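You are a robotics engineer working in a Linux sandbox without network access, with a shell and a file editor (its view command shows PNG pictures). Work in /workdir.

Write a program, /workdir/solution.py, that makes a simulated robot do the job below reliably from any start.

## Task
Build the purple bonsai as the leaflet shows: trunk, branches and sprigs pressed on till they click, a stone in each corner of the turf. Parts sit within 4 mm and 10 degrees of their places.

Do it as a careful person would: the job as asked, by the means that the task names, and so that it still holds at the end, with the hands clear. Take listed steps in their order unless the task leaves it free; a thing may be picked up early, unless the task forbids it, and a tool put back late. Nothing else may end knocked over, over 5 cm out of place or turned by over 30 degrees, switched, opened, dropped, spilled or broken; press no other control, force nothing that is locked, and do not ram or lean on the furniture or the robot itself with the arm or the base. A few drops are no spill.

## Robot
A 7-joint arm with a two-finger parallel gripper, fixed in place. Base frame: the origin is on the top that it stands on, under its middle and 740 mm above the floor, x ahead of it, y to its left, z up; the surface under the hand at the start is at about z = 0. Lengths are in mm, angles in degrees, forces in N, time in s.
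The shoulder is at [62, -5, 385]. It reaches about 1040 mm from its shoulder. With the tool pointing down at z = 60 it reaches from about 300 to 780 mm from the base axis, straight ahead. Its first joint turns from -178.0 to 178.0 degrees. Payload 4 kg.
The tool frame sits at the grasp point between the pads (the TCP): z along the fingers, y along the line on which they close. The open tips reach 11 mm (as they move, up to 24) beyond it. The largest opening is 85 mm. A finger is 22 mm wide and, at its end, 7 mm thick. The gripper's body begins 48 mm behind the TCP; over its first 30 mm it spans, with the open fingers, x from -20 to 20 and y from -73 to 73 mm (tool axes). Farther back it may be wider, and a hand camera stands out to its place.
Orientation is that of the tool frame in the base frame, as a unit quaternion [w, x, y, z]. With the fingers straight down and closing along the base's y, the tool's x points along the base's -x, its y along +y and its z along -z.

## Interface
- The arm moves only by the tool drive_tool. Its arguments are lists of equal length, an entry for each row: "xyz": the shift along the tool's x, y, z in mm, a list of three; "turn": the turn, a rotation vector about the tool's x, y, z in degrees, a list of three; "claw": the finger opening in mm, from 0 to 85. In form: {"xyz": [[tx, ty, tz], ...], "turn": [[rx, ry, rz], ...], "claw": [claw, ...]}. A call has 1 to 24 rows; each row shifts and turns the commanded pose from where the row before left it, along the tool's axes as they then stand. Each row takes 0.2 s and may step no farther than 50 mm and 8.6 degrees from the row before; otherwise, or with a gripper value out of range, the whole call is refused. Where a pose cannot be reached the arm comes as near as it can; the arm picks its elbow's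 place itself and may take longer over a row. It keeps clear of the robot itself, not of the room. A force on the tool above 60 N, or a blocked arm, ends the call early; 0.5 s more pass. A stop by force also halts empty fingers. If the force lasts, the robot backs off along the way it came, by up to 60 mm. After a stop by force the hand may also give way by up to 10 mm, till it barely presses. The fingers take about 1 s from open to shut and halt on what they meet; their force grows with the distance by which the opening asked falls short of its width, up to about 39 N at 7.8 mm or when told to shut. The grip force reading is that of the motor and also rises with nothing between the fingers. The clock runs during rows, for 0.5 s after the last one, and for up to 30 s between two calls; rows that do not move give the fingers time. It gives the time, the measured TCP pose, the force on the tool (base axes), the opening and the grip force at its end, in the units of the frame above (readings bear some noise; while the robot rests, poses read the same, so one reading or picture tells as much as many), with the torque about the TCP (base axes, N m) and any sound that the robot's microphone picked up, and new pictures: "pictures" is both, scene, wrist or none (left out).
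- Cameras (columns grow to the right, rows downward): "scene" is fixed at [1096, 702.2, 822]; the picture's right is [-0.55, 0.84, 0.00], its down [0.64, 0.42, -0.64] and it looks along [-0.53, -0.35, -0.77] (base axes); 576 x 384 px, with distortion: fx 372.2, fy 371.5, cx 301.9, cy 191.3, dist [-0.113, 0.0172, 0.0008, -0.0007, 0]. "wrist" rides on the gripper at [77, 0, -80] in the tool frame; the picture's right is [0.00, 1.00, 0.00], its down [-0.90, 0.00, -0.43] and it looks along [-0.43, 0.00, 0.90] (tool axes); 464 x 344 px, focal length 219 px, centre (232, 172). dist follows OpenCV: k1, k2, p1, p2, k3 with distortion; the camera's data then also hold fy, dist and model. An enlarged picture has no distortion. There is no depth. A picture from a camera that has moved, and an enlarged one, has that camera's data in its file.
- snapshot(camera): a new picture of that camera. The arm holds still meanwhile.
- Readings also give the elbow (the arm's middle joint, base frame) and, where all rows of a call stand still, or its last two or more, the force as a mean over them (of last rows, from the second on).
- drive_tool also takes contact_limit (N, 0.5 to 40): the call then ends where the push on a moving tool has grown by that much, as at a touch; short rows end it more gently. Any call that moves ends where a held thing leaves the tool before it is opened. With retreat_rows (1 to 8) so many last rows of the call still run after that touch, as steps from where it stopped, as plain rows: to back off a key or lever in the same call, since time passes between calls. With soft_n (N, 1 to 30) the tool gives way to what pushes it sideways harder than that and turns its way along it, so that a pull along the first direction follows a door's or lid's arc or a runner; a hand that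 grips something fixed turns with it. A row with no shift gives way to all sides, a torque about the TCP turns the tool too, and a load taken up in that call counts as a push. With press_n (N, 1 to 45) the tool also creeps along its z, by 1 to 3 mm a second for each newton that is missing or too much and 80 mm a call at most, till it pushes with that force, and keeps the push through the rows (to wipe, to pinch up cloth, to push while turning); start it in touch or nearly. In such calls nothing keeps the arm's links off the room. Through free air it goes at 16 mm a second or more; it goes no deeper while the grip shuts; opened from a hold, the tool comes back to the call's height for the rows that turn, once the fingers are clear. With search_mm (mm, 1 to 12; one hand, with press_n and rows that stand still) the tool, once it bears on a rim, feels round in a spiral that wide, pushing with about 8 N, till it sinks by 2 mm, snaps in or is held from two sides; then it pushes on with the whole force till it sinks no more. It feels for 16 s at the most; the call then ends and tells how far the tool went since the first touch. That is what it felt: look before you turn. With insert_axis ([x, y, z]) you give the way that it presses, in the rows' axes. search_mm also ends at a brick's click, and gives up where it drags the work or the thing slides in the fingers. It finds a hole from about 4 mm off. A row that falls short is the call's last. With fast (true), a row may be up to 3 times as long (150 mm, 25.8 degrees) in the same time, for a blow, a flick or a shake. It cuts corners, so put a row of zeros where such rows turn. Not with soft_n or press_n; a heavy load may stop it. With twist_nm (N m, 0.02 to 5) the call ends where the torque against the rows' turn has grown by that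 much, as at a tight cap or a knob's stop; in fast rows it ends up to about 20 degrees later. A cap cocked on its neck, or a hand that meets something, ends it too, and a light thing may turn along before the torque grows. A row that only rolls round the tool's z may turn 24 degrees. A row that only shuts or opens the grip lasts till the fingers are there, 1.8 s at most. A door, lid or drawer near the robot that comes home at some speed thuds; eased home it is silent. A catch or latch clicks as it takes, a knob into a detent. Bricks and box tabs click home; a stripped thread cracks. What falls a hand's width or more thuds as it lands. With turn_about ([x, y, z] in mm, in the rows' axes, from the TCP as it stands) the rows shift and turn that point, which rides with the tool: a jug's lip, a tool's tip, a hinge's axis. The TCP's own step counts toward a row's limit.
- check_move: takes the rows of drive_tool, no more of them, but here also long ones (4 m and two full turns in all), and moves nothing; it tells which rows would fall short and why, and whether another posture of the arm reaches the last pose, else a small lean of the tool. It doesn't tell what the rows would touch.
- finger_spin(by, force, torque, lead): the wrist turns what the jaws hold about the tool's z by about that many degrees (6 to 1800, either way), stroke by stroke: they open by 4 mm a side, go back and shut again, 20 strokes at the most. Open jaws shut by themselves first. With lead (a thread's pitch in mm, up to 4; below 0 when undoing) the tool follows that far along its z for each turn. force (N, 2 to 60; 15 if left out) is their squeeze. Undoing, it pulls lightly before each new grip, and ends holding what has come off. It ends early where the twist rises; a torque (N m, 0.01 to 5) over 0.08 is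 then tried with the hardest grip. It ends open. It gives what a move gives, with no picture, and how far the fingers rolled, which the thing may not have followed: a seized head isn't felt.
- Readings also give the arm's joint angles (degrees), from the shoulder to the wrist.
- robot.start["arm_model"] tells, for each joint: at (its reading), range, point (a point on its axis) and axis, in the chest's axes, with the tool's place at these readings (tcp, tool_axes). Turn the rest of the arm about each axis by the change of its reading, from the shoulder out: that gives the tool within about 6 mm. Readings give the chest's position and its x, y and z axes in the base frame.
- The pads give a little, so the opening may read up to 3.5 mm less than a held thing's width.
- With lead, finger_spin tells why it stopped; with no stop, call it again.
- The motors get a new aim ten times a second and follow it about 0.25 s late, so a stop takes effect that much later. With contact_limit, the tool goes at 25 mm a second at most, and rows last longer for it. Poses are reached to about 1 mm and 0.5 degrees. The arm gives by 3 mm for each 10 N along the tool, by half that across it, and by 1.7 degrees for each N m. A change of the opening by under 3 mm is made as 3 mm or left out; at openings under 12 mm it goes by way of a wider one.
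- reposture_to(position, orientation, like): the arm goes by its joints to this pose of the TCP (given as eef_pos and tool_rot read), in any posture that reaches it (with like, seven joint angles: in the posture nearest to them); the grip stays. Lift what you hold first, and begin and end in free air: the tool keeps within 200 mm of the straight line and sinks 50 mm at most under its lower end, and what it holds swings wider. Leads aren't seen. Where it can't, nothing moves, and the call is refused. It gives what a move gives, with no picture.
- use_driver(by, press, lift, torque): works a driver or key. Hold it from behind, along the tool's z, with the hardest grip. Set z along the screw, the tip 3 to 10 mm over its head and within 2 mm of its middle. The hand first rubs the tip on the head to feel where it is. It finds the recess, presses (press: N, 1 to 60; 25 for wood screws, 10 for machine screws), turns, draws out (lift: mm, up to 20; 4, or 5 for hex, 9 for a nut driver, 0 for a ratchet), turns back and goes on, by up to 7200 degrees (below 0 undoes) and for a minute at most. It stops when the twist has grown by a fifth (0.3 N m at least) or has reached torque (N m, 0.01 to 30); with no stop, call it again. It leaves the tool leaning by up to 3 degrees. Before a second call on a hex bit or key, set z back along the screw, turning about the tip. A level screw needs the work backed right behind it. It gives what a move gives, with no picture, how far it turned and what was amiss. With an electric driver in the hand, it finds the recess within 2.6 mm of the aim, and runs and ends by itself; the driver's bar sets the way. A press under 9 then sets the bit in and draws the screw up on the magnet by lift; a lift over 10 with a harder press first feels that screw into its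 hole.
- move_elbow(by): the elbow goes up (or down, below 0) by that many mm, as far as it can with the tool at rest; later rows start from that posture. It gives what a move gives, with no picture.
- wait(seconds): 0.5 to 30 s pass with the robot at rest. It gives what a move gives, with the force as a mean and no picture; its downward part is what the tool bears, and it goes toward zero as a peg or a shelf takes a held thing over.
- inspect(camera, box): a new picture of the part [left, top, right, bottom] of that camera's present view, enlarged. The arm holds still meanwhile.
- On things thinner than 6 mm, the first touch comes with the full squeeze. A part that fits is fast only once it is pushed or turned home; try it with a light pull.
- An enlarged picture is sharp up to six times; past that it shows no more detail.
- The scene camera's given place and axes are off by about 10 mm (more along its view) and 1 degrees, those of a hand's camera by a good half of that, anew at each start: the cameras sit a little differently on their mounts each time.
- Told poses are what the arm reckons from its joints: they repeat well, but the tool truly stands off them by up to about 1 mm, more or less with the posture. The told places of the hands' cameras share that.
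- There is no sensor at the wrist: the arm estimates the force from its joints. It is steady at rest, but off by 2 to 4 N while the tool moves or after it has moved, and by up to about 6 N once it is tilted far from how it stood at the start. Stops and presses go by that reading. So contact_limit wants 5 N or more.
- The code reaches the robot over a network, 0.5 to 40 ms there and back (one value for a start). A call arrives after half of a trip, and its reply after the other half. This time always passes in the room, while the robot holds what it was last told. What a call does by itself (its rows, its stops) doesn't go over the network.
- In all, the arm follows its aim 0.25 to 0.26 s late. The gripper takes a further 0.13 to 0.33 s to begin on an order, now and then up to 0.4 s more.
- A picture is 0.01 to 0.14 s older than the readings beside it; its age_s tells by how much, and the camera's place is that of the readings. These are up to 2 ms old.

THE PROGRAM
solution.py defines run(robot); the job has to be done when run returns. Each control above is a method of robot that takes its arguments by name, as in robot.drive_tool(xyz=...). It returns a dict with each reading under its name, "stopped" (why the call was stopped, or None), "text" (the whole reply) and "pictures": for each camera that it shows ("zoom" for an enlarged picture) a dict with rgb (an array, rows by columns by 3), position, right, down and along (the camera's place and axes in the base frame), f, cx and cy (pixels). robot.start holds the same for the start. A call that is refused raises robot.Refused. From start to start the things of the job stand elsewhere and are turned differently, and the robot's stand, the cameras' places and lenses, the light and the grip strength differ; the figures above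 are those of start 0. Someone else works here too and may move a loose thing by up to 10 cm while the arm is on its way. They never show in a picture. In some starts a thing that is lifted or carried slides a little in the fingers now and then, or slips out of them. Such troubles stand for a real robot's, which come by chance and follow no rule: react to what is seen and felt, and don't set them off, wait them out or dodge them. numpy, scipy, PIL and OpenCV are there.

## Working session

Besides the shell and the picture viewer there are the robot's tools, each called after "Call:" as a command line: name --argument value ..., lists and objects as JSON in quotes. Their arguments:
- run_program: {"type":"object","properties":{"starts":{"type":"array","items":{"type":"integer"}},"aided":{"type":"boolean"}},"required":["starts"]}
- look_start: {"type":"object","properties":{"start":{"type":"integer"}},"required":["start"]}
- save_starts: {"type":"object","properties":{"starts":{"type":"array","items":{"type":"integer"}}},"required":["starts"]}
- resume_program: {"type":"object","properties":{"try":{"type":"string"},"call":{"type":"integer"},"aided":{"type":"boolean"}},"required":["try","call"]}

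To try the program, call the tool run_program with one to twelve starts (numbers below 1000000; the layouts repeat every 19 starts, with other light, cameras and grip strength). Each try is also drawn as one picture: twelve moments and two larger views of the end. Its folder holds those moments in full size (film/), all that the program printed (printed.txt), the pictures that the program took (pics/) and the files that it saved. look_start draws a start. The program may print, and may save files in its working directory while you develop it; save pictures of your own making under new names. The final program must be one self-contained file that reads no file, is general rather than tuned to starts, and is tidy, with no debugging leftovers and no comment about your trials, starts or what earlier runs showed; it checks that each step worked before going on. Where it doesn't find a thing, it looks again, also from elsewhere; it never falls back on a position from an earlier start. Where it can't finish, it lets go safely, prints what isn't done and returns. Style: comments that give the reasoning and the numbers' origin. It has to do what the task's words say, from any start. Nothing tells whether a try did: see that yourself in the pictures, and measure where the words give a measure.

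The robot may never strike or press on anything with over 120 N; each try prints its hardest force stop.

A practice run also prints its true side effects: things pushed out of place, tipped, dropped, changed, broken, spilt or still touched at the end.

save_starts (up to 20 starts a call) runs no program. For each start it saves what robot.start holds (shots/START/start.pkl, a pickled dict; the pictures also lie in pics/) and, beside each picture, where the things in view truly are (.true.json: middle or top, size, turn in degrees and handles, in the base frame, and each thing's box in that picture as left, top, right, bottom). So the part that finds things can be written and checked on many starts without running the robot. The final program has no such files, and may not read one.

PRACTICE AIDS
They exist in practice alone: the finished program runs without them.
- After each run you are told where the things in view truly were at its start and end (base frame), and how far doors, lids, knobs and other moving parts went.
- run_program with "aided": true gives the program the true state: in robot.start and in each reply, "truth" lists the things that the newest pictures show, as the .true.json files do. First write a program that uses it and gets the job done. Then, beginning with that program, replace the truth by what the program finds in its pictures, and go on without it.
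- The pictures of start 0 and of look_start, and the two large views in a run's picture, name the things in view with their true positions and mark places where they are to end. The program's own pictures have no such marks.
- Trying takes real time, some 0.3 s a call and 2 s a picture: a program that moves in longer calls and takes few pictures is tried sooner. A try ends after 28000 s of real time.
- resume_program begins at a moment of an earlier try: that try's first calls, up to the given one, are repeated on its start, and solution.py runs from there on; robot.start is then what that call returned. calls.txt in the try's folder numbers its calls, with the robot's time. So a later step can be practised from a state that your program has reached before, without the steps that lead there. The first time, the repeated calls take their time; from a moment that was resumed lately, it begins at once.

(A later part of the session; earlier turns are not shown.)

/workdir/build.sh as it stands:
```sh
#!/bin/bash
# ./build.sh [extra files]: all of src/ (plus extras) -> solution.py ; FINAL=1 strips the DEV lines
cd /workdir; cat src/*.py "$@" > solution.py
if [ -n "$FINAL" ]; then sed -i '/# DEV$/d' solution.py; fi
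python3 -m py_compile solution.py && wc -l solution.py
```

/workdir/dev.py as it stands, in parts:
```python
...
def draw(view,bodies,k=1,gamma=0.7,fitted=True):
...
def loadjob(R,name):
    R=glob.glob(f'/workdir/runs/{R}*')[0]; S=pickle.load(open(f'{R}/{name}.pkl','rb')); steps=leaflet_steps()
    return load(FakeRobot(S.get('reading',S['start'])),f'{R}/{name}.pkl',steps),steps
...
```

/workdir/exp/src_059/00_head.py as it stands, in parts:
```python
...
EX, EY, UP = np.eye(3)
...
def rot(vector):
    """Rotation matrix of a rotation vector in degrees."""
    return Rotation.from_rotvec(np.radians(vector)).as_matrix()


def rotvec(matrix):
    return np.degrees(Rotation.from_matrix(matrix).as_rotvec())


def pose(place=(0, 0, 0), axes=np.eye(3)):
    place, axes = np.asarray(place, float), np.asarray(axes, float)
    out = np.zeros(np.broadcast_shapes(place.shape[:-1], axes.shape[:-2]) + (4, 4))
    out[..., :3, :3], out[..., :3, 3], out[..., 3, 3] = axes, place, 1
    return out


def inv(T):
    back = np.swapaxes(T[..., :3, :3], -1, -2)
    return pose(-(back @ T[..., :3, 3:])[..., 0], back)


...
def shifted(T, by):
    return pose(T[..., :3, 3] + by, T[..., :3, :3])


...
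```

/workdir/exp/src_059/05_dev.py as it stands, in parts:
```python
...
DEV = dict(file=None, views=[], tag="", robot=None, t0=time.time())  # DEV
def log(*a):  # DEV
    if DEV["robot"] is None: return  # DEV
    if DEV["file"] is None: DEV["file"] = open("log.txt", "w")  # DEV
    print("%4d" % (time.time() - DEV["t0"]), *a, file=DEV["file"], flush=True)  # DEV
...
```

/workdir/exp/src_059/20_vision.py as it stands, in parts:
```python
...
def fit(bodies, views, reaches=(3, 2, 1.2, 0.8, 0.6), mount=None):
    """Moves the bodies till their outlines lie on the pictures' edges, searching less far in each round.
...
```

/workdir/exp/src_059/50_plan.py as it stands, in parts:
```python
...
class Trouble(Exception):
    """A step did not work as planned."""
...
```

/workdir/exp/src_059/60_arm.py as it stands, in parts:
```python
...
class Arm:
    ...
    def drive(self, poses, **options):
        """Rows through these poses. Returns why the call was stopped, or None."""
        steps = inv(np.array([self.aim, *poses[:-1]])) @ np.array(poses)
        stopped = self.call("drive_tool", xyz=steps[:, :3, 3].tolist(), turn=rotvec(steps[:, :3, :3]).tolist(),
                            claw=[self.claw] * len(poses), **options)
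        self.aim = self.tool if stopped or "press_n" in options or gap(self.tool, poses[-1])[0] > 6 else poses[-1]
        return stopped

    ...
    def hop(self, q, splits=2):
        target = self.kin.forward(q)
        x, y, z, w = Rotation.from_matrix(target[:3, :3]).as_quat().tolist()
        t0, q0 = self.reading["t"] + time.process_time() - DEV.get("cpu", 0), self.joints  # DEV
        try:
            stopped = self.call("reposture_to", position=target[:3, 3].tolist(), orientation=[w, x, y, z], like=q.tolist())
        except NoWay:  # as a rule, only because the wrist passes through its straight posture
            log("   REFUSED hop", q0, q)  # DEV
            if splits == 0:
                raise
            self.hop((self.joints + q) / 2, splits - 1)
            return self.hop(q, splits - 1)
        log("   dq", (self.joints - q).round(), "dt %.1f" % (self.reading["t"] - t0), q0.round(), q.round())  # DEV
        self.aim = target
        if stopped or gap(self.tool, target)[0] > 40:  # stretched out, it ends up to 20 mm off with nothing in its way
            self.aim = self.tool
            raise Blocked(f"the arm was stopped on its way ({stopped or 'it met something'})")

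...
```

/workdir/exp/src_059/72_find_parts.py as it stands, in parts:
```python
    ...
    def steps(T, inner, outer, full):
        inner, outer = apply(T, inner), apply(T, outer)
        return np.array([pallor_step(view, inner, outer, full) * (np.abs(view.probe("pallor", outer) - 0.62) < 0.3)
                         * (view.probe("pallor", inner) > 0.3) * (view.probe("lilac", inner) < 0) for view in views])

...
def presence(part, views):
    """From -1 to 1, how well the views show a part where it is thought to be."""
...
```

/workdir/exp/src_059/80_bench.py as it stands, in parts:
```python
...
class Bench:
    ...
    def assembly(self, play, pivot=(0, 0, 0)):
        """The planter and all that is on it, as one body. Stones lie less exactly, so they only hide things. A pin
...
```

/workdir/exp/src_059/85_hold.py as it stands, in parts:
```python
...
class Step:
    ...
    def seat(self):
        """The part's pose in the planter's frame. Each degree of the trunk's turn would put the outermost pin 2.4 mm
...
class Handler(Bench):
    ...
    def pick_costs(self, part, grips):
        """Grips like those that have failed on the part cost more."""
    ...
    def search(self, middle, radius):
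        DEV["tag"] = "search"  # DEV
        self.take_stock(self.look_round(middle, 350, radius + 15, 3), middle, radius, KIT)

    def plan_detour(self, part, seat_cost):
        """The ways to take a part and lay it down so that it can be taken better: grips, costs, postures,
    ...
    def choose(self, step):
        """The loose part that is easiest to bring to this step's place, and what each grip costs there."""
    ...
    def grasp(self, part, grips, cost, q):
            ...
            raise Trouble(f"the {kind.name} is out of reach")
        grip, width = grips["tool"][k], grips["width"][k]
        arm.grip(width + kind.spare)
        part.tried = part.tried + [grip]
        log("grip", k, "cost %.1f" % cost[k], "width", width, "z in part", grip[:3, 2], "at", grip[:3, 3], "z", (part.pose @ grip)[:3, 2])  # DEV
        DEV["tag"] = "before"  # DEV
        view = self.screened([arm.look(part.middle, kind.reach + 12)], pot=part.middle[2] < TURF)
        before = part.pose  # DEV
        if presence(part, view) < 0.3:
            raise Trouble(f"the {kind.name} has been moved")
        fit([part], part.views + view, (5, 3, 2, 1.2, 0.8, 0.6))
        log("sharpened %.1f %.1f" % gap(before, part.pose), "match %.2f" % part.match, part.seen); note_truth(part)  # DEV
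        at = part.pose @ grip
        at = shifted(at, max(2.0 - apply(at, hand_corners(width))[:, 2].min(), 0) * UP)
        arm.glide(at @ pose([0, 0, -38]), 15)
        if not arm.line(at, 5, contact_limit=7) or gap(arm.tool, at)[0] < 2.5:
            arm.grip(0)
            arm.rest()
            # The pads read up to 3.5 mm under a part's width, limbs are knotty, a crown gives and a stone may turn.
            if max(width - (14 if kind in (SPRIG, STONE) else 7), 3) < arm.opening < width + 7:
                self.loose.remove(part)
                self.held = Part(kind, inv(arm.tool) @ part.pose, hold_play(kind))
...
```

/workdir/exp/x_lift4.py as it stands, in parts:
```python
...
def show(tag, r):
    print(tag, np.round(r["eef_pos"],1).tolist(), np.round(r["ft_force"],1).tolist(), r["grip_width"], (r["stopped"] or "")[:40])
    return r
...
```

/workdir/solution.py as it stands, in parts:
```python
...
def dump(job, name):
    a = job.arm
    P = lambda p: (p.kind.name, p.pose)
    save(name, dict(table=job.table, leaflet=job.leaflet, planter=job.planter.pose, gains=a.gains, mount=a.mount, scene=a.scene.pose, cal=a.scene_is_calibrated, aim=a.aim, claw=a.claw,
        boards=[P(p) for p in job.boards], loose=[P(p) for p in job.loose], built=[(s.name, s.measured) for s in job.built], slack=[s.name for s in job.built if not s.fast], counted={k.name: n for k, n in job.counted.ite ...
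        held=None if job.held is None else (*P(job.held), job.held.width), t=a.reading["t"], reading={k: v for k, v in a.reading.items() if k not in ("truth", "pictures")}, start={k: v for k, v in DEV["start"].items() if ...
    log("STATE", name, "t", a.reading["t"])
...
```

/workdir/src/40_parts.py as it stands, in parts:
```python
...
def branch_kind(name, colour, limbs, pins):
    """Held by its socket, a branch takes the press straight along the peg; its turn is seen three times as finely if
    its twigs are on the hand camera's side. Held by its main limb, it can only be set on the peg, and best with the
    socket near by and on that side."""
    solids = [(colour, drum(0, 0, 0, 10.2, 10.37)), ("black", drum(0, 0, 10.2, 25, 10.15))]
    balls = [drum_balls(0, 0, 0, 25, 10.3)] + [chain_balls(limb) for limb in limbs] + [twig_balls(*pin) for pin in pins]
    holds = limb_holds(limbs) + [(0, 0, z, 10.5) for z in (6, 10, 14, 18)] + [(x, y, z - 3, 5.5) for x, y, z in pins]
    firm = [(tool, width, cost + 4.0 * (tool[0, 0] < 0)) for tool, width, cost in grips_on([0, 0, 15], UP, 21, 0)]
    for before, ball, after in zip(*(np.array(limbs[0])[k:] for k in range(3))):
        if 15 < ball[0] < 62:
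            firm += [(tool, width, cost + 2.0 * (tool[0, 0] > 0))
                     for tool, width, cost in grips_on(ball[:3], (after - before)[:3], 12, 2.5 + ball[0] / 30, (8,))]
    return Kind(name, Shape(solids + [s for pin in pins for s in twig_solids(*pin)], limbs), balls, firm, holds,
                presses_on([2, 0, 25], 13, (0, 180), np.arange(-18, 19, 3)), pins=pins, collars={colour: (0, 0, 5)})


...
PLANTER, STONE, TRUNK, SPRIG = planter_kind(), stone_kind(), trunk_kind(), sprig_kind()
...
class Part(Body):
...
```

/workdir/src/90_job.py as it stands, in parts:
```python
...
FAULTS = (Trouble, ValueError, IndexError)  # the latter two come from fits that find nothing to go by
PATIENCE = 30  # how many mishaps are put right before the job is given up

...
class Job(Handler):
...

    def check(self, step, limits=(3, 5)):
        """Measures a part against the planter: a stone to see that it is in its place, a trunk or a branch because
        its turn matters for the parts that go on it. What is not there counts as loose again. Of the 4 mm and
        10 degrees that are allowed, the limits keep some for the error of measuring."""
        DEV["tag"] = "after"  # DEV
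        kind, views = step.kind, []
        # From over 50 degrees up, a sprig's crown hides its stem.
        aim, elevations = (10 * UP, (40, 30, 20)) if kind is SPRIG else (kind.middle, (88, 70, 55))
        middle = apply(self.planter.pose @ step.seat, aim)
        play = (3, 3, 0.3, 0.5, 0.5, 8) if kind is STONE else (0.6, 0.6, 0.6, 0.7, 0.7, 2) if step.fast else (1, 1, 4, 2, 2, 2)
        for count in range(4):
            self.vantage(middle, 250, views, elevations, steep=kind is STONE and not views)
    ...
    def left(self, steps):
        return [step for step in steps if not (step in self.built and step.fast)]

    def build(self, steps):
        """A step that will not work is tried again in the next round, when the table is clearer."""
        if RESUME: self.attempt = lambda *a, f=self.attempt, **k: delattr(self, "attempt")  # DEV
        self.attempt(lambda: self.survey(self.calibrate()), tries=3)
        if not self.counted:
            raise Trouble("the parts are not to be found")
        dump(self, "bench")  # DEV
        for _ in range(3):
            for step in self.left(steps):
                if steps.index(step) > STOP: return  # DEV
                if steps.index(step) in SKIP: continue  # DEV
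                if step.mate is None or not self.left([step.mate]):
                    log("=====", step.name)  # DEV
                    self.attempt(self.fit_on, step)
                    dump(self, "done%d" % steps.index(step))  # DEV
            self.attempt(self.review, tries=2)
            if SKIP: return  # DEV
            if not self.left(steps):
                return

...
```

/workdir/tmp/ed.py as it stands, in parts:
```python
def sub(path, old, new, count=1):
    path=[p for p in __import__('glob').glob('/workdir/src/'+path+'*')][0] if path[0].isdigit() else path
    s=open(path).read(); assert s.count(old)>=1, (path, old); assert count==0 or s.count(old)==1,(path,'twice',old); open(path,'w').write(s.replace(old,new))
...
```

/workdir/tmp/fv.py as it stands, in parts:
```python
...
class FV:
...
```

View /workdir/tmp/a.png

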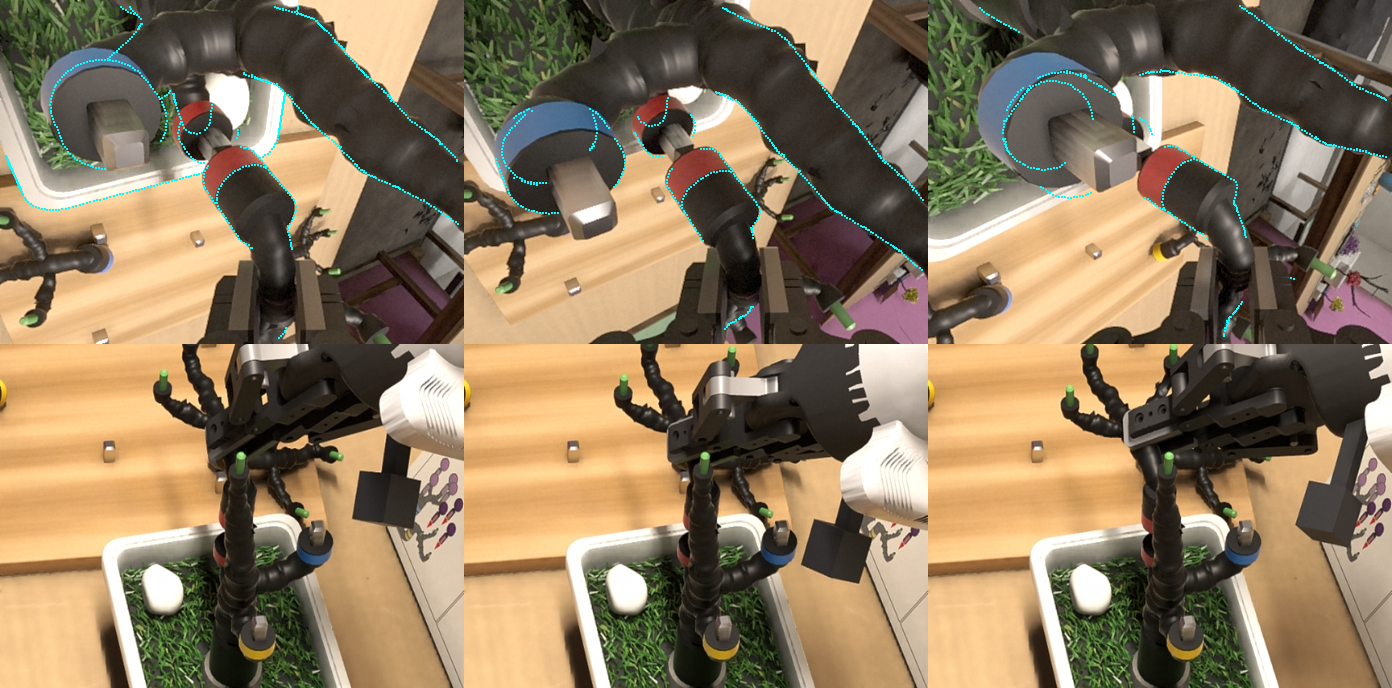

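```bash
cd /workdir && cat > tmp/z8.py <<'E'
from fv import *
F=FV('061_start203','062_start203','done0'); job=F.job; steps=F.steps; job.built=[steps[0],steps[2],steps[3],steps[4]]
steps[4].measured=steps[4].place@pose(axes=rot(-2.2*UP)); step=steps[5]; ims=[]
for calls,op,h in (((1019,),12,40),((1021,),12,21),((1026,),12,1),((1047,1052),30,0),((1060,1064),30,0),((1047,1052,1060,1064),30,0)):
    views=[F(c,op) for c in calls]; res=[]
    for turn in (0,-3,-6):
        part=Part(step.kind,shifted(job.planter.pose@step.seat@pose(axes=rot(turn*UP)),h*UP),(2,2,2,2,2,4) if op==12 else (0.6,0.6,0.6,0.7,0.7,2)); part.pivot=np.zeros(3); base=job.assembly((2,2,0.3,0.05,0.05,1))
        fit([part,base],views,(6,4,3,2,1.2,0.8,0.6)); seen=inv(base.pose)@part.pose; res.append((part.match,part,base))
        print(calls,turn,(seen-step.seat)[:3,3],rotvec(seen[:3,:3]@step.place[:3,:3].T),'match %.2f %.2f'%(part.match,base.match))
    _,p,b=max(res,key=lambda r:r[0]); ims.append(show(draw(views[-1 if len(calls)<4 else 0],[p,b])))
cv2.imwrite('/workdir/tmp/a.png',np.vstack([np.hstack(ims[:3]),np.hstack(ims[3:])]))
E
cd tmp && python z8.py; cd ..; sed -n 1021,1047p runs/061_start203/calls.txt | tr '\n' ';' | sed 's/drive_tool/d/g; s/reposture_to/r/g'
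```

```text
(1019,) 0 [-1.29  1.28 39.87] [-0.7  -0.61  1.79] match 0.89 0.66
(1019,) -3 [-1.36  1.33 39.87] [-0.54 -0.39  1.46] match 0.89 0.67
(1019,) -6 [-1.45  1.39 39.93] [-0.52  0.09  0.54] match 0.81 0.67
(1021,) 0 [-1.55  0.76 20.68] [ 0.29 -0.19  0.35] match 0.80 0.70
(1021,) -3 [-1.39  0.49 20.73] [-0.65 -0.45 -2.63] match 0.94 0.69
(1021,) -6 [-1.54  0.7  20.66] [ 0.12 -0.18 -5.93] match 0.77 0.69
(1026,) 0 [-0.24  0.04  1.19] [0.52 0.24 0.37] match 0.76 0.66
(1026,) -3 [-0.29  0.1   1.22] [0.65 0.57 0.25] match 0.76 0.67
(1026,) -6 [-0.2   0.33  1.5 ] [ 0.69  0.43 -4.91] match 0.57 0.68
(1047, 1052) 0 [-0.38  1.26 -0.15] [ 0.11 -0.22 -3.34] match 0.63 0.57
(1047, 1052) -3 [-0.31  1.26 -0.16] [ 0.21 -0.31 -3.49] match 0.64 0.56
(1047, 1052) -6 [-0.29  1.52 -0.29] [ 0.45 -0.49 -4.05] match 0.51 0.57
(1060, 1064) 0 [0.   0.75 0.11] [-0.29 -0.19 -3.46] match 0.84 0.57
(1060, 1064) -3 [0.01 0.75 0.11] [-0.21 -0.2  -3.56] match 0.85 0.57
(1060, 1064) -6 [0.02 0.75 0.11] [-0.18 -0.19 -3.59] match 0.84 0.57
(1047, 1052, 1060, 1064) 0 [-0.11  0.88  0.21] [-0.19 -0.35 -3.39] match 0.73 0.57
(1047, 1052, 1060, 1064) -3 [-0.1   0.88  0.18] [-0.1  -0.37 -3.5 ] match 0.74 0.57
(1047, 1052, 1060, 1064) -6 [-0.06  0.94  0.21] [ 0.02 -0.34 -3.57] match 0.73 0.57
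1021 1606.7 s inspect;1022 1606.7 s inspect;1023 1608.2 s d;1024 1611.2 s d;1025 1612.2 s wait;1026 1612.2 s inspect;1027 1613.4 s d;1028 1615.5 s d;1029 1616.8 s d;1030 1617.8 s wait;1031 1619.2 s d;1032 1620.3 s d;1033 1623.0 s r;1034 1625.8 s r;1035 1628.5 s r;1036 1630.3 s r;1037 1632.0 s d;1038 1633.7 s d;1039 1634.8 s d;1040 1636.2 s d;1041 1637.3 s d;1042 1638.2 s d;1043 1640.3 s d;1044 1641.9 s d;1045 1643.2 s r;1046 1644.2 s wait;1047 1644.2 s inspect;
```

View /workdir/tmp/a.png

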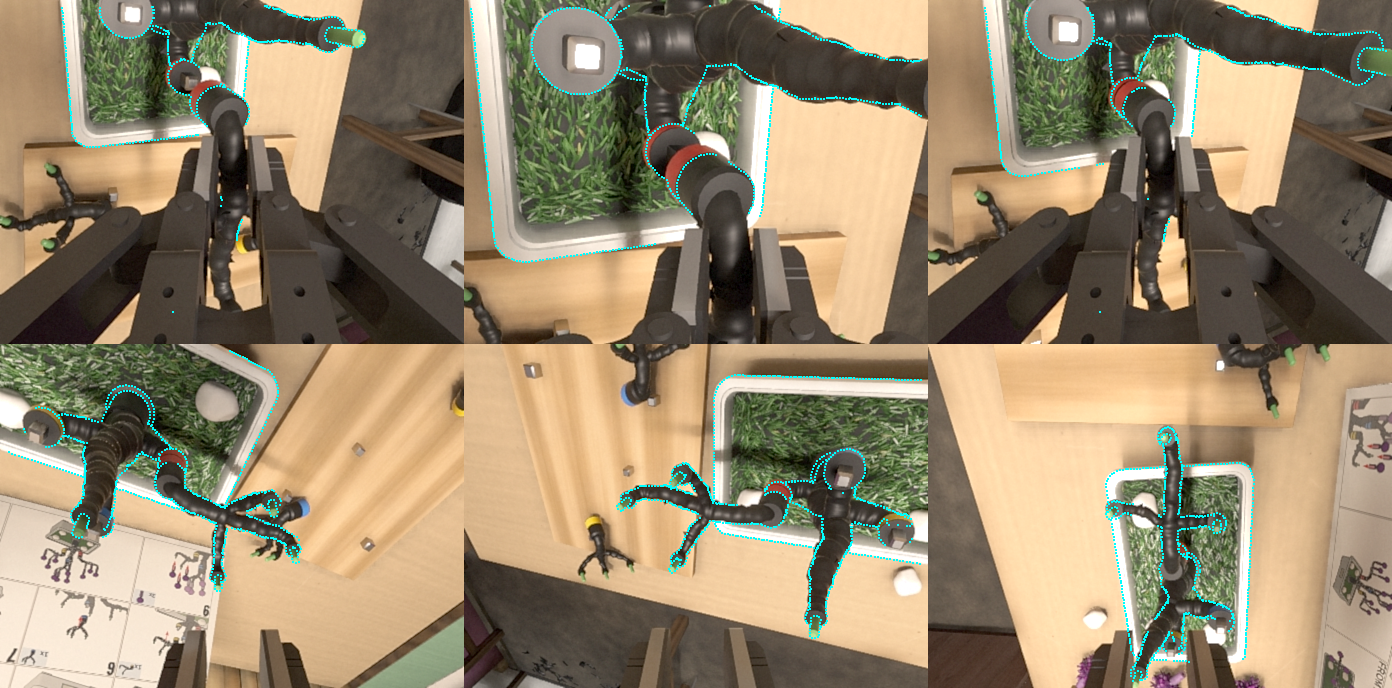

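```bash
cd /workdir && cat > tmp/z9.py <<'E'
import glob,re,pickle,numpy as np
seqs=[]
for R in sorted(glob.glob('/workdir/runs/03[3-9]_*')+glob.glob('/workdir/runs/040_*')):
    try: L=open(R+'/log.txt').read().splitlines()
    except: continue
    cur=None
    for l in L:
        m=re.search(r'===== (.*)',l)
        if m:
            cur=None
            if m.group(1).endswith('branch') and 'sprig' not in m.group(1): cur=[R[-7:],m.group(1)[:5]]; seqs.append(cur)
        if cur is None: continue
        m=re.search(r'pick \d+ seat.* best (\S+)',l)
        if m: cur.append('d'+m.group(1))
        m=re.search(r' detour (\S+)',l)
        if m: cur.append('t'+m.group(1))
        m=re.search(r' grip \d+ cost \S+ width (\S+)',l)
        if m: w=m.group(1)
        m=re.search(r'laid down.*tilt (\d+)',l)
        if m: cur.append('[%s]'%m.group(1))
        if 'TROUBLE' in l: cur.append('!')
        if 'line up' in l: cur.append('W'+w[:2])
for s in seqs: print(*s)
E
python tmp/z9.py | cut -c1-150
```

```text
start23 long  d9.3 t7.1 W15 !
start23 short d1.8 W21
start23 forke dinf t3.5 [9] d1.8 W21
start45 long  dinf t6.0 [6] d4.3 W21
start45 short dinf t6.2 [5] d1.8 ! d8.4 W15
start45 forke dinf t6.0 [9] d2.2 W21
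start48 long  d5.2 W15
start48 short dinf t4.5 [5] d2.3 W21
start48 forke dinf t6.1 [9] d2.1 W21
start54 long  d9.4 t5.1 [6] d2.3 W21
start54 short dinf t6.6 [5] d6.4 ! dinf t5.7 [5] d2.1 W21
start54 forke d1.6 W21
start25 long  d9.2 t4.7 [6] d2.3 W21
start25 short dinf t6.3 [5] d2.2 W21
start25 forke dinf t3.5 [9] d1.7 W21
start37 long  d9.3 t4.2 [6] d2.9 W21
start37 short dinf t8.8 [5] dinf t3.3 [5] d1.8 W21
start37 forke dinf t4.9 [9] d1.8 W21
start46 long  d10.1 t5.0 [6] d2.2 W21
start46 short dinf t6.4 [5] d1.9 W21
start46 forke dinf t4.6 [9] d1.8 W21
start49 long  d9.1 t4.2 [6] d2.0 W21
start49 short dinf t5.3 [5] d2.0 W21
start49 forke dinf t4.8 [9] d3.4 W21
start51 long  d9.3 t7.5 W15 ! d7.3 ! [47] d5.4 W15 ! ! ! !
start51 short dinf t7.6 ! dinf t7.4 [5] d6.5 W21
start51 forke dinf t6.0 [9] d2.1 W21
start51 long  ! !
start52 long  dinf t6.8 [6] d3.2 W21
start52 short dinf t6.8 [5] d3.1 W21
start52 forke dinf t4.4 [9] d1.8 W21
start51 long  [47] d5.5 W15
start51 short dinf t7.8 [5] d5.8 W15
start51 forke dinf t6.2 [9] d2.1 W21
start51 long 
start53 long  d9.6 t6.0 [6] d2.0 W21
start53 short ! ! ! ! ! !
start53 forke dinf t14.3 [91] d9.8 t6.6 [91] d11.7 t7.0 ! dinf t11.9 [91] d6.6 W12
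start53 short ! !
start56 long  d9.4 t4.6 [6] d3.9 W21
start56 short dinf t12.6 [5] d9.8 t4.5 [5] d1.7 W21
start56 forke dinf t4.9 [9] d1.9 W21
start61 long  d9.3 t7.0 W15
start61 short d1.6 W21
start61 forke dinf t4.8 ! dinf t4.7 [9] d1.6 W21
start67 long  d5.2 W15
start67 short dinf t4.7 [5] d2.2 W21
start67 forke dinf t6.4 [9] d1.8 W21
start70 long  d9.2 t5.8 [6] d3.9 W21
start70 short dinf t6.4 [5] dinf t5.9 [5] d5.4 W21
start70 forke dinf t6.5 [9] d2.2 W21
start73 long  d9.2 t5.3 [6] d2.2 W21
start73 short dinf t7.0 [50] d6.0 W15
start73 forke d1.4 W21
start62 long  d9.2 t4.8 [6] d2.9 W21
start62 short dinf t6.4 [5] d2.8 W21
start62 forke dinf t5.8 [9] d2.0 W21
start72 long  d9.5 t5.7 ! dinf t9.0 [47] d6.7 ! [47] d5.5 W15
start72 short dinf t5.9 [5] d1.6 W21
start72 forke dinf t7.8 [9] d1.9 W21
start76 long  d9.6 t6.2 [6] d1.9 W21
start76 short d1.6 W21
start76 forke dinf t5.5 [9] d1.7 W21
start78 long  d9.7 t4.7 [6] d2.6 W21
start78 short d18.8 t15.2 ! dinf t4.8 [5] d2.1 ! dinf t6.9 [5] d3.3 W21
start78 forke dinf t5.6 [9] d1.9 W21
start79 long  dinf t3.0 [6] d1.5 W21
start79 short d6.8 W15
start79 forke dinf t5.2 [9] d1.7 W21
start89 long  d9.3 t5.1 [6] d4.3 W21
start89 short dinf t7.3 [5] d6.1 W15
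start89 forke dinf t5.9 [9] d1.5 ! dinf t5.8 [9] d2.0 W21
tart101 long  d9.2 t5.1 [6] d2.3 W21
tart101 short dinf t6.5 [5] d2.2 W21
tart101 forke dinf t3.7 [9] d1.7 W21
tart120 long  d9.2 t4.7 [6] d2.4 W21
tart120 short dinf t6.3 [5] d2.2 W21
tart120 forke dinf t3.8 [9] d1.8 W21
```

```bash
cd /workdir && cat > tmp/z9.py <<'E'
import glob,re,pickle,numpy as np
rows=[]
for R in sorted(glob.glob('/workdir/runs/03[0-9]_*')+glob.glob('/workdir/runs/040_*')):
    try: L=open(R+'/log.txt').read().splitlines()
    except: continue
    step=''; k=None; t0=None
    for i,l in enumerate(L):
        m=re.search(r'===== (.*)',l)
        if m: step=m.group(1); k=None
        if step!='trunk': continue
        t=re.search(r'truth \[[^\]]*\] (\S+) (\S+) err (\[[^\]]*\]) az (\S+) tilt',L[i+1]) if i+1<len(L) else None
        if 'line up' in l and t: e0=(float(t.group(4))-float(t.group(1))+45)%90-45
        m=re.search(r' presses \[[^\]]*\] (\d+)',l)
        if m: k=int(m.group(1))
        m=re.search(r' check (\[[^\]]*\]) (\[[^\]]*\])',l)
        if m and k is not None: rows.append((k//3*15,k%3-1,float(m.group(2).strip('[]').split()[-1]),e0))
rows.sort(key=lambda r:abs(np.sin(np.radians(r[0]))))
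print(' '.join('%d/%d:%.1f(%+.0f)'%r for r in rows))
E
python tmp/z9.py
```

```text
0/0:-0.4(+0) 0/0:1.3(+0) 180/0:-0.1(+3) 180/0:0.0(+0) 180/0:-2.2(+0) 345/0:-0.6(+0) 345/0:-0.1(+0) 345/0:0.1(+0) 345/0:0.5(+0) 195/0:-0.7(+1) 165/0:-0.8(+1) 165/0:0.6(+0) 165/0:0.4(+1) 165/0:-0.0(+1) 165/0:0.9(+0) 165/0:0.0(+1) 165/0:0.8(+1) 165/0:0.5(+0) 150/0:-0.4(+1) 150/0:0.2(+0) 150/0:0.4(+0) 330/0:0.1(+0) 330/0:0.8(+0) 135/0:0.1(+0) 135/0:0.2(+0) 135/0:-0.4(+1) 135/0:-0.4(+1) 315/0:0.2(+1) 315/0:1.2(+1) 315/0:0.1(+0) 60/0:0.7(+0) 60/0:0.8(+0) 120/0:-0.1(+0) 120/0:0.7(+0) 105/0:-0.0(+1) 90/0:0.0(+1)
```

```bash
cd /workdir && cat > tmp/e1.py <<'E'
from ed import *
sub('40','''    its twigs are on the hand camera's side. Held by its main limb, it can only be set on the peg, and best with the
    socket near by and on that side."""''',
'''    its twigs are on the hand camera's side. Held by its main limb, it can only be set on the peg, and with little
    more than the round socket in view its turn may be 4 degrees off. So that costs more than laying it down first."""''')
sub('40','''2.5 + ball[0] / 30''','''9 + ball[0] / 30''')
sub('85','''        if presence(part, view) < 0.3:
            raise Trouble(f"the {kind.name} has been moved")
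        fit([part], part.views + view, (5, 3, 2, 1.2, 0.8, 0.6))
''','''        fit([part], part.views + view, (5, 3, 2, 1.2, 0.8, 0.6))
        if presence(part, view) < 0.3:
            raise Trouble(f"the {kind.name} has been moved")
''')
sub('90','PATIENCE = 30 ','PATIENCE = 40 ')
sub('90','limits=(3, 5)','limits=(3.2, 7)')
sub('90','''10 degrees that are allowed, the limits keep some for the error of measuring."""''','''10 degrees that are allowed, the limits keep some for the error of measuring (0.6 mm and 1.2 degrees)."""''')
sub('90','''        """A step that will not work is tried again in the next round, when the table is clearer."""''',
'''        """A step that will not work is tried again in the next round, when the table is clearer. A stone cannot wait
        for that, as the hand does not get at a corner under the tree: the stones are gone through three times first."""''')
sub('90','''        for _ in range(3):
            for step in self.left(steps):
                if steps.index(step) > STOP: return  # DEV
                if steps.index(step) in SKIP: continue  # DEV
                if step.mate is None or not self.left([step.mate]):
''','''        stones = [step for step in steps if step.kind is STONE]
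        for again in (2 * stones, [], []):
            for step in again + steps:
                if steps.index(step) > STOP: return  # DEV
                if steps.index(step) in SKIP: continue  # DEV
                if self.left([step]) and (step.mate is None or not self.left([step.mate])):
''')
E
cd tmp && python e1.py && cd .. && grep -n -B3 -A22 "def build" src/90_job.py | grep -v DEV; cat > tmp/y7.py <<'E'
import sys,glob,os,time; sys.path[:0]=['/workdir','/workdir/tmp']
from dev import *
import dev; dev.log=lambda *a:None
runs=['033_start23','033_start48','037_start61','037_start67','037_start70','038_start79','038_start89','037_start73'][int(sys.argv[1])::2]
for R in runs:
    s=R
    for k in (4,5,6):
        if not os.path.exists(f'/workdir/runs/{R}/done{k}.pkl'): continue
        job,steps=loadjob(R,'done%d'%k); step=steps[k+1]; t=time.time()
        part,seat=job.choose(step); cost,_=job.pick_costs(part,step.kind.grips); d=(cost+seat).min(); s+=' | d%.1f'%d
        if d>9:
            g,tot,q,rests,onward=job.plan_detour(part,seat); s+=' t%.1f onward %.1f (%.0fs)'%(tot.min(initial=99),onward.min(),time.time()-t)
    print(s,flush=True)
E
(python tmp/y7.py 0 & python tmp/y7.py 1; wait)
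```

```text
340-    def left(self, steps):
341-        return [step for step in steps if not (step in self.built and step.fast)]
342-
343:    def build(self, steps):
344-        """A step that will not work is tried again in the next round, when the table is clearer. A stone cannot wait
345-        for that, as the hand does not get at a corner under the tree: the stones are gone through three times first."""
347-        self.attempt(lambda: self.survey(self.calibrate()), tries=3)
348-        if not self.counted:
349-            raise Trouble("the parts are not to be found")
351-        stones = [step for step in steps if step.kind is STONE]
352-        for again in (2 * stones, [], []):
353-            for step in again + steps:
356-                if self.left([step]) and (step.mate is None or not self.left([step.mate])):
358-                    self.attempt(self.fit_on, step)
360-            self.attempt(self.review, tries=2)
362-            if not self.left(steps):
363-                return
364-
365-    def leave(self):
033_start23 | d15.8 t7.9 onward 3.6 (3s) | d1.9 | dinf t4.3 onward 1.7 (2s)
037_start61 | d15.9 t7.9 onward 3.5 (3s) | d1.8 | dinf t5.5 onward 1.8 (1s)
033_start48 | d11.9 t6.0 onward 2.2 (5s) | dinf t5.0 onward 2.0 (3s) | dinf t6.5 onward 2.7 (4s)
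037_start70 | d16.2 t5.5 onward 3.5 (4s) | dinf t7.9 onward 5.1 (2s) | dinf t7.5 onward 2.2 (3s)
037_start67 | d11.9 t4.5 onward 2.2 (6s) | dinf t5.0 onward 1.8 (3s) | dinf t6.8 onward 3.1 (3s)
038_start89 | d16.0 t5.5 onward 3.5 (4s) | dinf t7.7 onward 3.4 (3s) | dinf t5.8 onward 1.8 (4s)
038_start79 | dinf t3.4 onward 1.5 (3s) | d13.1 t4.7 onward 1.5 (5s) | dinf t5.4 onward 1.6 (2s)
037_start73 | d16.4 t4.9 onward 2.5 (4s) | dinf t7.1 onward 2.4 (5s) | d5.6
```

```bash
cd /workdir && FINAL=1 ./build.sh && python tmp/lint.py; grep -c "DEV\|log(\|dump(\|open(" solution.py; awk 'length>138' solution.py | wc -l; cp solution.py exp/final_063.py; rm -rf exp/src_063; cp -r src exp/src_063
```

```text
2847 solution.py
undefined set()
unused {'run'}
unused methods/attrs set()
unknown attrs {'FAR', 'HOMES'}
0
0
```

Call:
run_program --starts '[317,301,302,303,305,306]'

```text
start 317: the program ran to its end; ended at 2113 s after 1315 calls; force stops 0; side effects: none; picture: runs/063_start317/film.png
truly, at the start (base frame, mm): tree planter middle [566.0, 216.0, 41.0], turned -178.0 degrees; marble stone middle [553.0, 385.0, 10.0], turned -154.0 degrees; marble stone middle [472.0, 378.0, 10.0], turned -152.0 degrees; marble stone middle [248.0, 460.0, 10.0], turned -124.0 degrees; marble stone middle [351.0, 459.0, 10.0], turned -65.0 degrees; wrapped trunk middle [882.0, 127.0, 47.0], turned 83.0 degrees; long branch middle [847.0, 257.0, 50.0], turned 174.0 degrees; short branch middle [859.0, 390.0, 32.0], turned 69.0 degrees; forked branch middle [758.0, 137.0, 33.0], turned 169.0 degrees; round sprig middle [365.0, 371.0, 21.0], turned 51.0 degrees; round sprig middle [74.0, 417.0, 21.0], turned -175.0 degrees; round sprig middle [241.0, 383.0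, 35.0], turned -175.0 degrees; round sprig middle [301.0, 359.0, 35.0], turned 88.0 degrees; round sprig middle [343.0, 124.0, 21.0], turned 111.0 degrees; round sprig middle [59.0, 316.0, 21.0], turned 42.0 degrees; round sprig middle [361.0, 243.0, 21.0], turned -133.0 degrees
truly, at the end (base frame, mm): tree planter middle [566.0, 216.0, 41.0], turned -178.0 degrees; marble stone middle [640.0, 252.0, 66.0], turned -177.0 degrees; marble stone middle [642.0, 185.0, 66.0], turned -178.0 degrees; marble stone middle [492.0, 179.0, 66.0], turned 177.0 degrees; marble stone middle [492.0, 247.0, 66.0], turned -175.0 degrees; wrapped trunk middle [576.0, 200.0, 153.0], turned -178.0 degrees; long branch middle [664.0, 219.0, 163.0], turned -178.0 degrees; short branch middle [495.0, 214.0, 182.0], turned -178.0 degrees; forked branch middle [582.0, 141.0, 203.0], turned -178.0 degrees; round sprig middle [550.0, 144.0, 259.0], turned 59.0 degrees; round sprig middle [672.0, 253.0, 213.0], turned 15.0 degrees; round sprig middle [493.0, 180.0, 237.0], turned 139.0 degrees; round sprig middle [583.0, 103.0, 240.0], turned 37.0 degrees; round sprig middle [576.0, 229.0, 260.0], turned 44.0 degrees; round sprig middle [493.0, 248.0, 231.0], turned 36.0 degrees; round sprig middle [612.0, 150.0, 255.0], turned 66.0 degrees
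The bonsai is built.

start 301: the program ran to its end; ended at 2149 s after 1288 calls; force stops 0; side effects: none; picture: runs/063_start301/film.png
truly, at the start (base frame, mm): tree planter middle [520.0, 240.0, 41.0], turned 180.0 degrees; marble stone middle [659.0, 97.0, 10.0], turned -9.0 degrees; marble stone middle [347.0, 108.0, 10.0], turned 42.0 degrees; marble stone middle [612.0, 341.0, 10.0], turned 5.0 degrees; marble stone middle [436.0, 69.0, 10.0], turned -150.0 degrees; wrapped trunk middle [839.0, 132.0, 40.0], turned -73.0 degrees; long branch middle [853.0, 308.0, 50.0], turned 174.0 degrees; short branch middle [943.0, 410.0, 33.0], turned 174.0 degrees; forked branch middle [718.0, 179.0, 36.0], turned 83.0 degrees; round sprig middle [623.0, 403.0, 21.0], turned -89.0 degrees; round sprig middle [252.0, 468.0, 21.0], turned -82.0 degrees; round sprig middle [210.0, 208.0, 35.0], turned -177.0 degrees; round sprig middle [511.0, 426.0, 21.0], turned 171.0 degrees; round sprig middle [104.0, 413.0, 35.0], turned 116.0 degrees; round sprig middle [202.0, 325.0, 35.0], turned 124.0 degrees; round sprig middle [160.0, 151.0, 35.0], turned -34.0 degrees
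truly, at the end (base frame, mm): tree planter middle [520.0, 240.0, 41.0], turned -180.0 degrees; marble stone middle [594.0, 273.0, 66.0], turned -179.0 degrees; marble stone middle [446.0, 206.0, 66.0], turned 179.0 degrees; marble stone middle [447.0, 275.0, 66.0], turned 179.0 degrees; marble stone middle [595.0, 206.0, 66.0], turned 179.0 degrees; wrapped trunk middle [529.0, 223.0, 153.0], turned -180.0 degrees; long branch middle [618.0, 240.0, 163.0], turned -180.0 degrees; short branch middle [448.0, 240.0, 182.0], turned 180.0 degrees; forked branch middle [533.0, 164.0, 203.0], turned -180.0 degrees; round sprig middle [564.0, 172.0, 255.0], turned 168.0 degrees; round sprig middle [530.0, 252.0, 260.0], turned -146.0 degrees; round sprig middle [622.0, 206.0, 219.0], turned -136.0 degrees; round sprig middle [670.0, 240.0, 201.0], turned -168.0 degrees; round sprig middle [534.0, 126.0, 240.0], turned -139.0 degrees; round sprig middle [502.0, 168.0, 259.0], turned -171.0 degrees; round sprig middle [404.0, 240.0, 218.0], turned 72.0 degrees
The bonsai is built.

start 302: the program ran to its end; ended at 2034 s after 1264 calls; force stops 0; side effects: none; picture: runs/063_start302/film.png
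truly, at the start (base frame, mm): tree planter middle [561.0, 202.0, 41.0], turned 92.0 degrees; marble stone middle [614.0, 453.0, 10.0], turned -142.0 degrees; marble stone middle [649.0, 366.0, 10.0], turned 4.0 degrees; marble stone middle [377.0, 285.0, 10.0], turned 8.0 degrees; marble stone middle [479.0, 430.0, 10.0], turned 117.0 degrees; wrapped trunk middle [851.0, 91.0, 42.0], turned 93.0 degrees; long branch middle [948.0, 223.0, 32.0], turned -19.0 degrees; short branch middle [740.0, 354.0, 32.0], turned -160.0 degrees; forked branch middle [707.0, 127.0, 23.0], turned 157.0 degrees; round sprig middle [371.0, 468.0, 21.0], turned -67.0 degrees; round sprig middle [207.0, 214.0, 35.0], turned 24.0 degrees; round sprig middle [316.0, 391.0, 35.0], turned -18.0 degrees; round sprig middle [349.0, 215.0, 21.0], turned 172.0 degrees; round sprig middle [61.0, 289.0, 21.0], turned -59.0 degrees; round sprig middle [208.0, 317.0, 35.0], turned -92.0 degrees; round sprig middle [368.0, 124.0, 21.0], turned -157.0 degrees
truly, at the end (base frame, mm): tree planter middle [561.0, 202.0, 41.0], turned 92.0 degrees; marble stone middle [524.0, 274.0, 66.0], turned 93.0 degrees; marble stone middle [530.0, 127.0, 66.0], turned 93.0 degrees; marble stone middle [591.0, 278.0, 66.0], turned 89.0 degrees; marble stone middle [598.0, 130.0, 66.0], turned 93.0 degrees; wrapped trunk middle [544.0, 192.0, 153.0], turned 92.0 degrees; long branch middle [565.0, 104.0, 163.0], turned 92.0 degrees; short branch middle [558.0, 273.0, 182.0], turned 93.0 degrees; forked branch middle [486.0, 186.0, 203.0], turned 93.0 degrees; round sprig middle [573.0, 192.0, 260.0], turned 40.0 degrees; round sprig middle [567.0, 52.0, 201.0], turned 137.0 degrees; round sprig middle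 [556.0, 318.0, 218.0], turned 102.0 degrees; round sprig middle [592.0, 276.0, 231.0], turned 54.0 degrees; round sprig middle [524.0, 274.0, 237.0], turned 41.0 degrees; round sprig middle [599.0, 96.0, 213.0], turned 159.0 degrees; round sprig middle [448.0, 184.0, 240.0], turned 26.0 degrees
The bonsai is built.

start 303: the program ran to its end; ended at 2168 s after 1303 calls; force stops 0; side effects: none; picture: runs/063_start303/film.png
truly, at the start (base frame, mm): tree planter middle [272.0, 494.0, 41.0], turned -58.0 degrees; marble stone middle [19.0, 604.0, 10.0], turned 49.0 degrees; marble stone middle [177.0, 703.0, 10.0], turned 27.0 degrees; marble stone middle [191.0, 376.0, 10.0], turned 29.0 degrees; marble stone middle [102.0, 579.0, 10.0], turned -42.0 degrees; wrapped trunk middle [649.0, 669.0, 34.0], turned -25.0 degrees; long branch middle [460.0, 749.0, 50.0], turned -145.0 degrees; short branch middle [389.0, 874.0, 32.0], turned 86.0 degrees; forked branch middle [423.0, 612.0, 29.0], turned -46.0 degrees; round sprig middle [14.0, 310.0, 35.0], turned 111.0 degrees; round sprig middle [-87.0, 489.0, 21.0], turned -142.0 degrees; round sprig middle [-15.0, 372.0, 35.0], turned -99.0 degrees; round sprig middle [141.0, 318.0, 35.0], turned -98.0 degrees; round sprig middle [61.0, 447.0, 21.0], turned 16.0 degrees; round sprig middle [-119.0, 212.0, 21.0], turned -82.0 degrees; round sprig middle [211.0, 286.0, 21.0], turned 19.0 degrees
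truly, at the end (base frame, mm): tree planter middle [272.0, 494.0, 41.0], turned -58.0 degrees; marble stone middle [283.0, 414.0, 66.0], turned -61.0 degrees; marble stone middle [204.0, 540.0, 66.0], turned -58.0 degrees; marble stone middle [340.0, 450.0, 66.0], turned -60.0 degrees; marble stone middle [262.0, 575.0, 66.0], turned -59.0 degrees; wrapped trunk middle [282.0, 511.0, 153.0], turned -58.0 degrees; long branch middle [221.0, 577.0, 163.0], turned -58.0 degrees; short branch middle [310.0, 433.0, 182.0], turned -58.0 degrees; forked branch middle [330.0, 545.0, 203.0], turned -58.0 degrees; round sprig middle [362.0, 566.0, 240.0], turned -164.0 degrees; round sprig middle [194.0, 622.0, 201.0], turned 126.0 degrees; round sprig middle [257.0, 497.0, 260.0], turned -180.0 degrees; round sprig middle [307.0, 568.0, 255.0], turned 119.0 degrees; round sprig middle [343.0, 517.0, 259.0], turned -170.0 degrees; round sprig middle [187.0, 568.0, 213.0], turned 116.0 degrees; round sprig middle [333.0, 396.0, 218.0], turned 115.0 degrees
The bonsai is built.

start 305: the program ran to its end; ended at 2262 s after 1340 calls; force stops 0; side effects: none; picture: runs/063_start305/film.png
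truly, at the start (base frame, mm): tree planter middle [526.0, 234.0, 41.0], turned -179.0 degrees; marble stone middle [490.0, 119.0, 10.0], turned 29.0 degrees; marble stone middle [502.0, 381.0, 10.0], turned -132.0 degrees; marble stone middle [358.0, 325.0, 10.0], turned -63.0 degrees; marble stone middle [403.0, 111.0, 10.0], turned -3.0 degrees; wrapped trunk middle [986.0, 291.0, 40.0], turned -41.0 degrees; long branch middle [850.0, 266.0, 50.0], turned -166.0 degrees; short branch middle [680.0, 279.0, 21.0], turned 80.0 degrees; forked branch middle [798.0, 74.0, 23.0], turned 108.0 degrees; round sprig middle [198.0, 257.0, 35.0], turned 123.0 degrees; round sprig middle [56.0, 392.0, 21.0], turned 46.0 degrees; round sprig middle [362.0, 261.0, 21.0], turned -165.0 degrees; round sprig middle [240.0, 466.0, 21.0], turned 37.0 degrees; round sprig middle [430.0, 352.0, 21.0], turned -150.0 degrees; round sprig middle [271.0, 243.0, 35.0], turned 149.0 degrees; round sprig middle [359.0, 426.0, 21.0], turned 111.0 degrees
truly, at the end (base frame, mm): tree planter middle [526.0, 234.0, 41.0], turned -179.0 degrees; marble stone middle [454.0, 199.0, 66.0], turned -177.0 degrees; marble stone middle [601.0, 270.0, 66.0], turned -179.0 degrees; marble stone middle [601.0, 203.0, 66.0], turned -173.0 degrees; marble stone middle [453.0, 265.0, 66.0], turned -177.0 degrees; wrapped trunk middle [535.0, 218.0, 153.0], turned 180.0 degrees; long branch middle [624.0, 235.0, 163.0], turned -179.0 degrees; short branch middle [454.0, 234.0, 182.0], turned -179.0 degrees; forked branch middle [539.0, 159.0, 203.0], turned -179.0 degrees; round sprig middle [570.0, 167.0, 255.0], turned -157.0 degrees; round sprig middle [629.0, 201.0, 219.0], turned -132.0 degrees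; round sprig middle [410.0, 233.0, 218.0], turned -47.0 degrees; round sprig middle [676.0, 236.0, 201.0], turned -171.0 degrees; round sprig middle [540.0, 121.0, 240.0], turned -144.0 degrees; round sprig middle [508.0, 162.0, 259.0], turned -159.0 degrees; round sprig middle [633.0, 269.0, 213.0], turned 49.0 degrees
The bonsai is built.

start 306: the program ran to its end; ended at 2180 s after 1303 calls; force stops 0; side effects: none; picture: runs/063_start306/film.png
truly, at the start (base frame, mm): tree planter middle [526.0, 242.0, 41.0], turned -178.0 degrees; marble stone middle [486.0, 99.0, 10.0], turned -130.0 degrees; marble stone middle [434.0, 369.0, 10.0], turned -76.0 degrees; marble stone middle [585.0, 423.0, 10.0], turned 152.0 degrees; marble stone middle [654.0, 404.0, 10.0], turned 111.0 degrees; wrapped trunk middle [976.0, 303.0, 43.0], turned -33.0 degrees; long branch middle [869.0, 257.0, 50.0], turned -168.0 degrees; short branch middle [823.0, 360.0, 49.0], turned -168.0 degrees; forked branch middle [846.0, 131.0, 33.0], turned -70.0 degrees; round sprig middle [286.0, 101.0, 21.0], turned 56.0 degrees; round sprig middle [503.0, 400.0, 21.0], turned -137.0 degrees; round sprig middle [364.0, 199.0, 21.0], turned -147.0 degrees; round sprig middle [237.0, 210.0, 35.0], turned 59.0 degrees; round sprig middle [67.0, 440.0, 21.0], turned -58.0 degrees; round sprig middle [194.0, 466.0, 21.0], turned -13.0 degrees; round sprig middle [338.0, 402.0, 21.0], turned 84.0 degrees
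truly, at the end (base frame, mm): tree planter middle [526.0, 242.0, 41.0], turned -178.0 degrees; marble stone middle [452.0, 206.0, 66.0], turned -177.0 degrees; marble stone middle [602.0, 211.0, 66.0], turned -176.0 degrees; marble stone middle [598.0, 278.0, 66.0], turned 180.0 degrees; marble stone middle [450.0, 273.0, 66.0], turned -177.0 degrees; wrapped trunk middle [535.0, 225.0, 153.0], turned -179.0 degrees; long branch middle [623.0, 245.0, 163.0], turned -178.0 degrees; short branch middle [454.0, 240.0, 182.0], turned -178.0 degrees; forked branch middle [540.0, 167.0, 203.0], turned -179.0 degrees; round sprig middle [676.0, 247.0, 201.0], turned -165.0 degrees; round sprig middle [571.0, 175.0, 255.0], turned -161.0 degrees; round sprig middle [410.0, 239.0, 218.0], turned 178.0 degrees; round sprig middle [509.0, 170.0, 259.0], turned 171.0 degrees; round sprig middle [453.0, 274.0, 231.0], turned 29.0 degrees; round sprig middle [535.0, 254.0, 260.0], turned 42.0 degrees; round sprig middle [541.0, 128.0, 240.0], turned -148.0 degrees
The bonsai is built.
```

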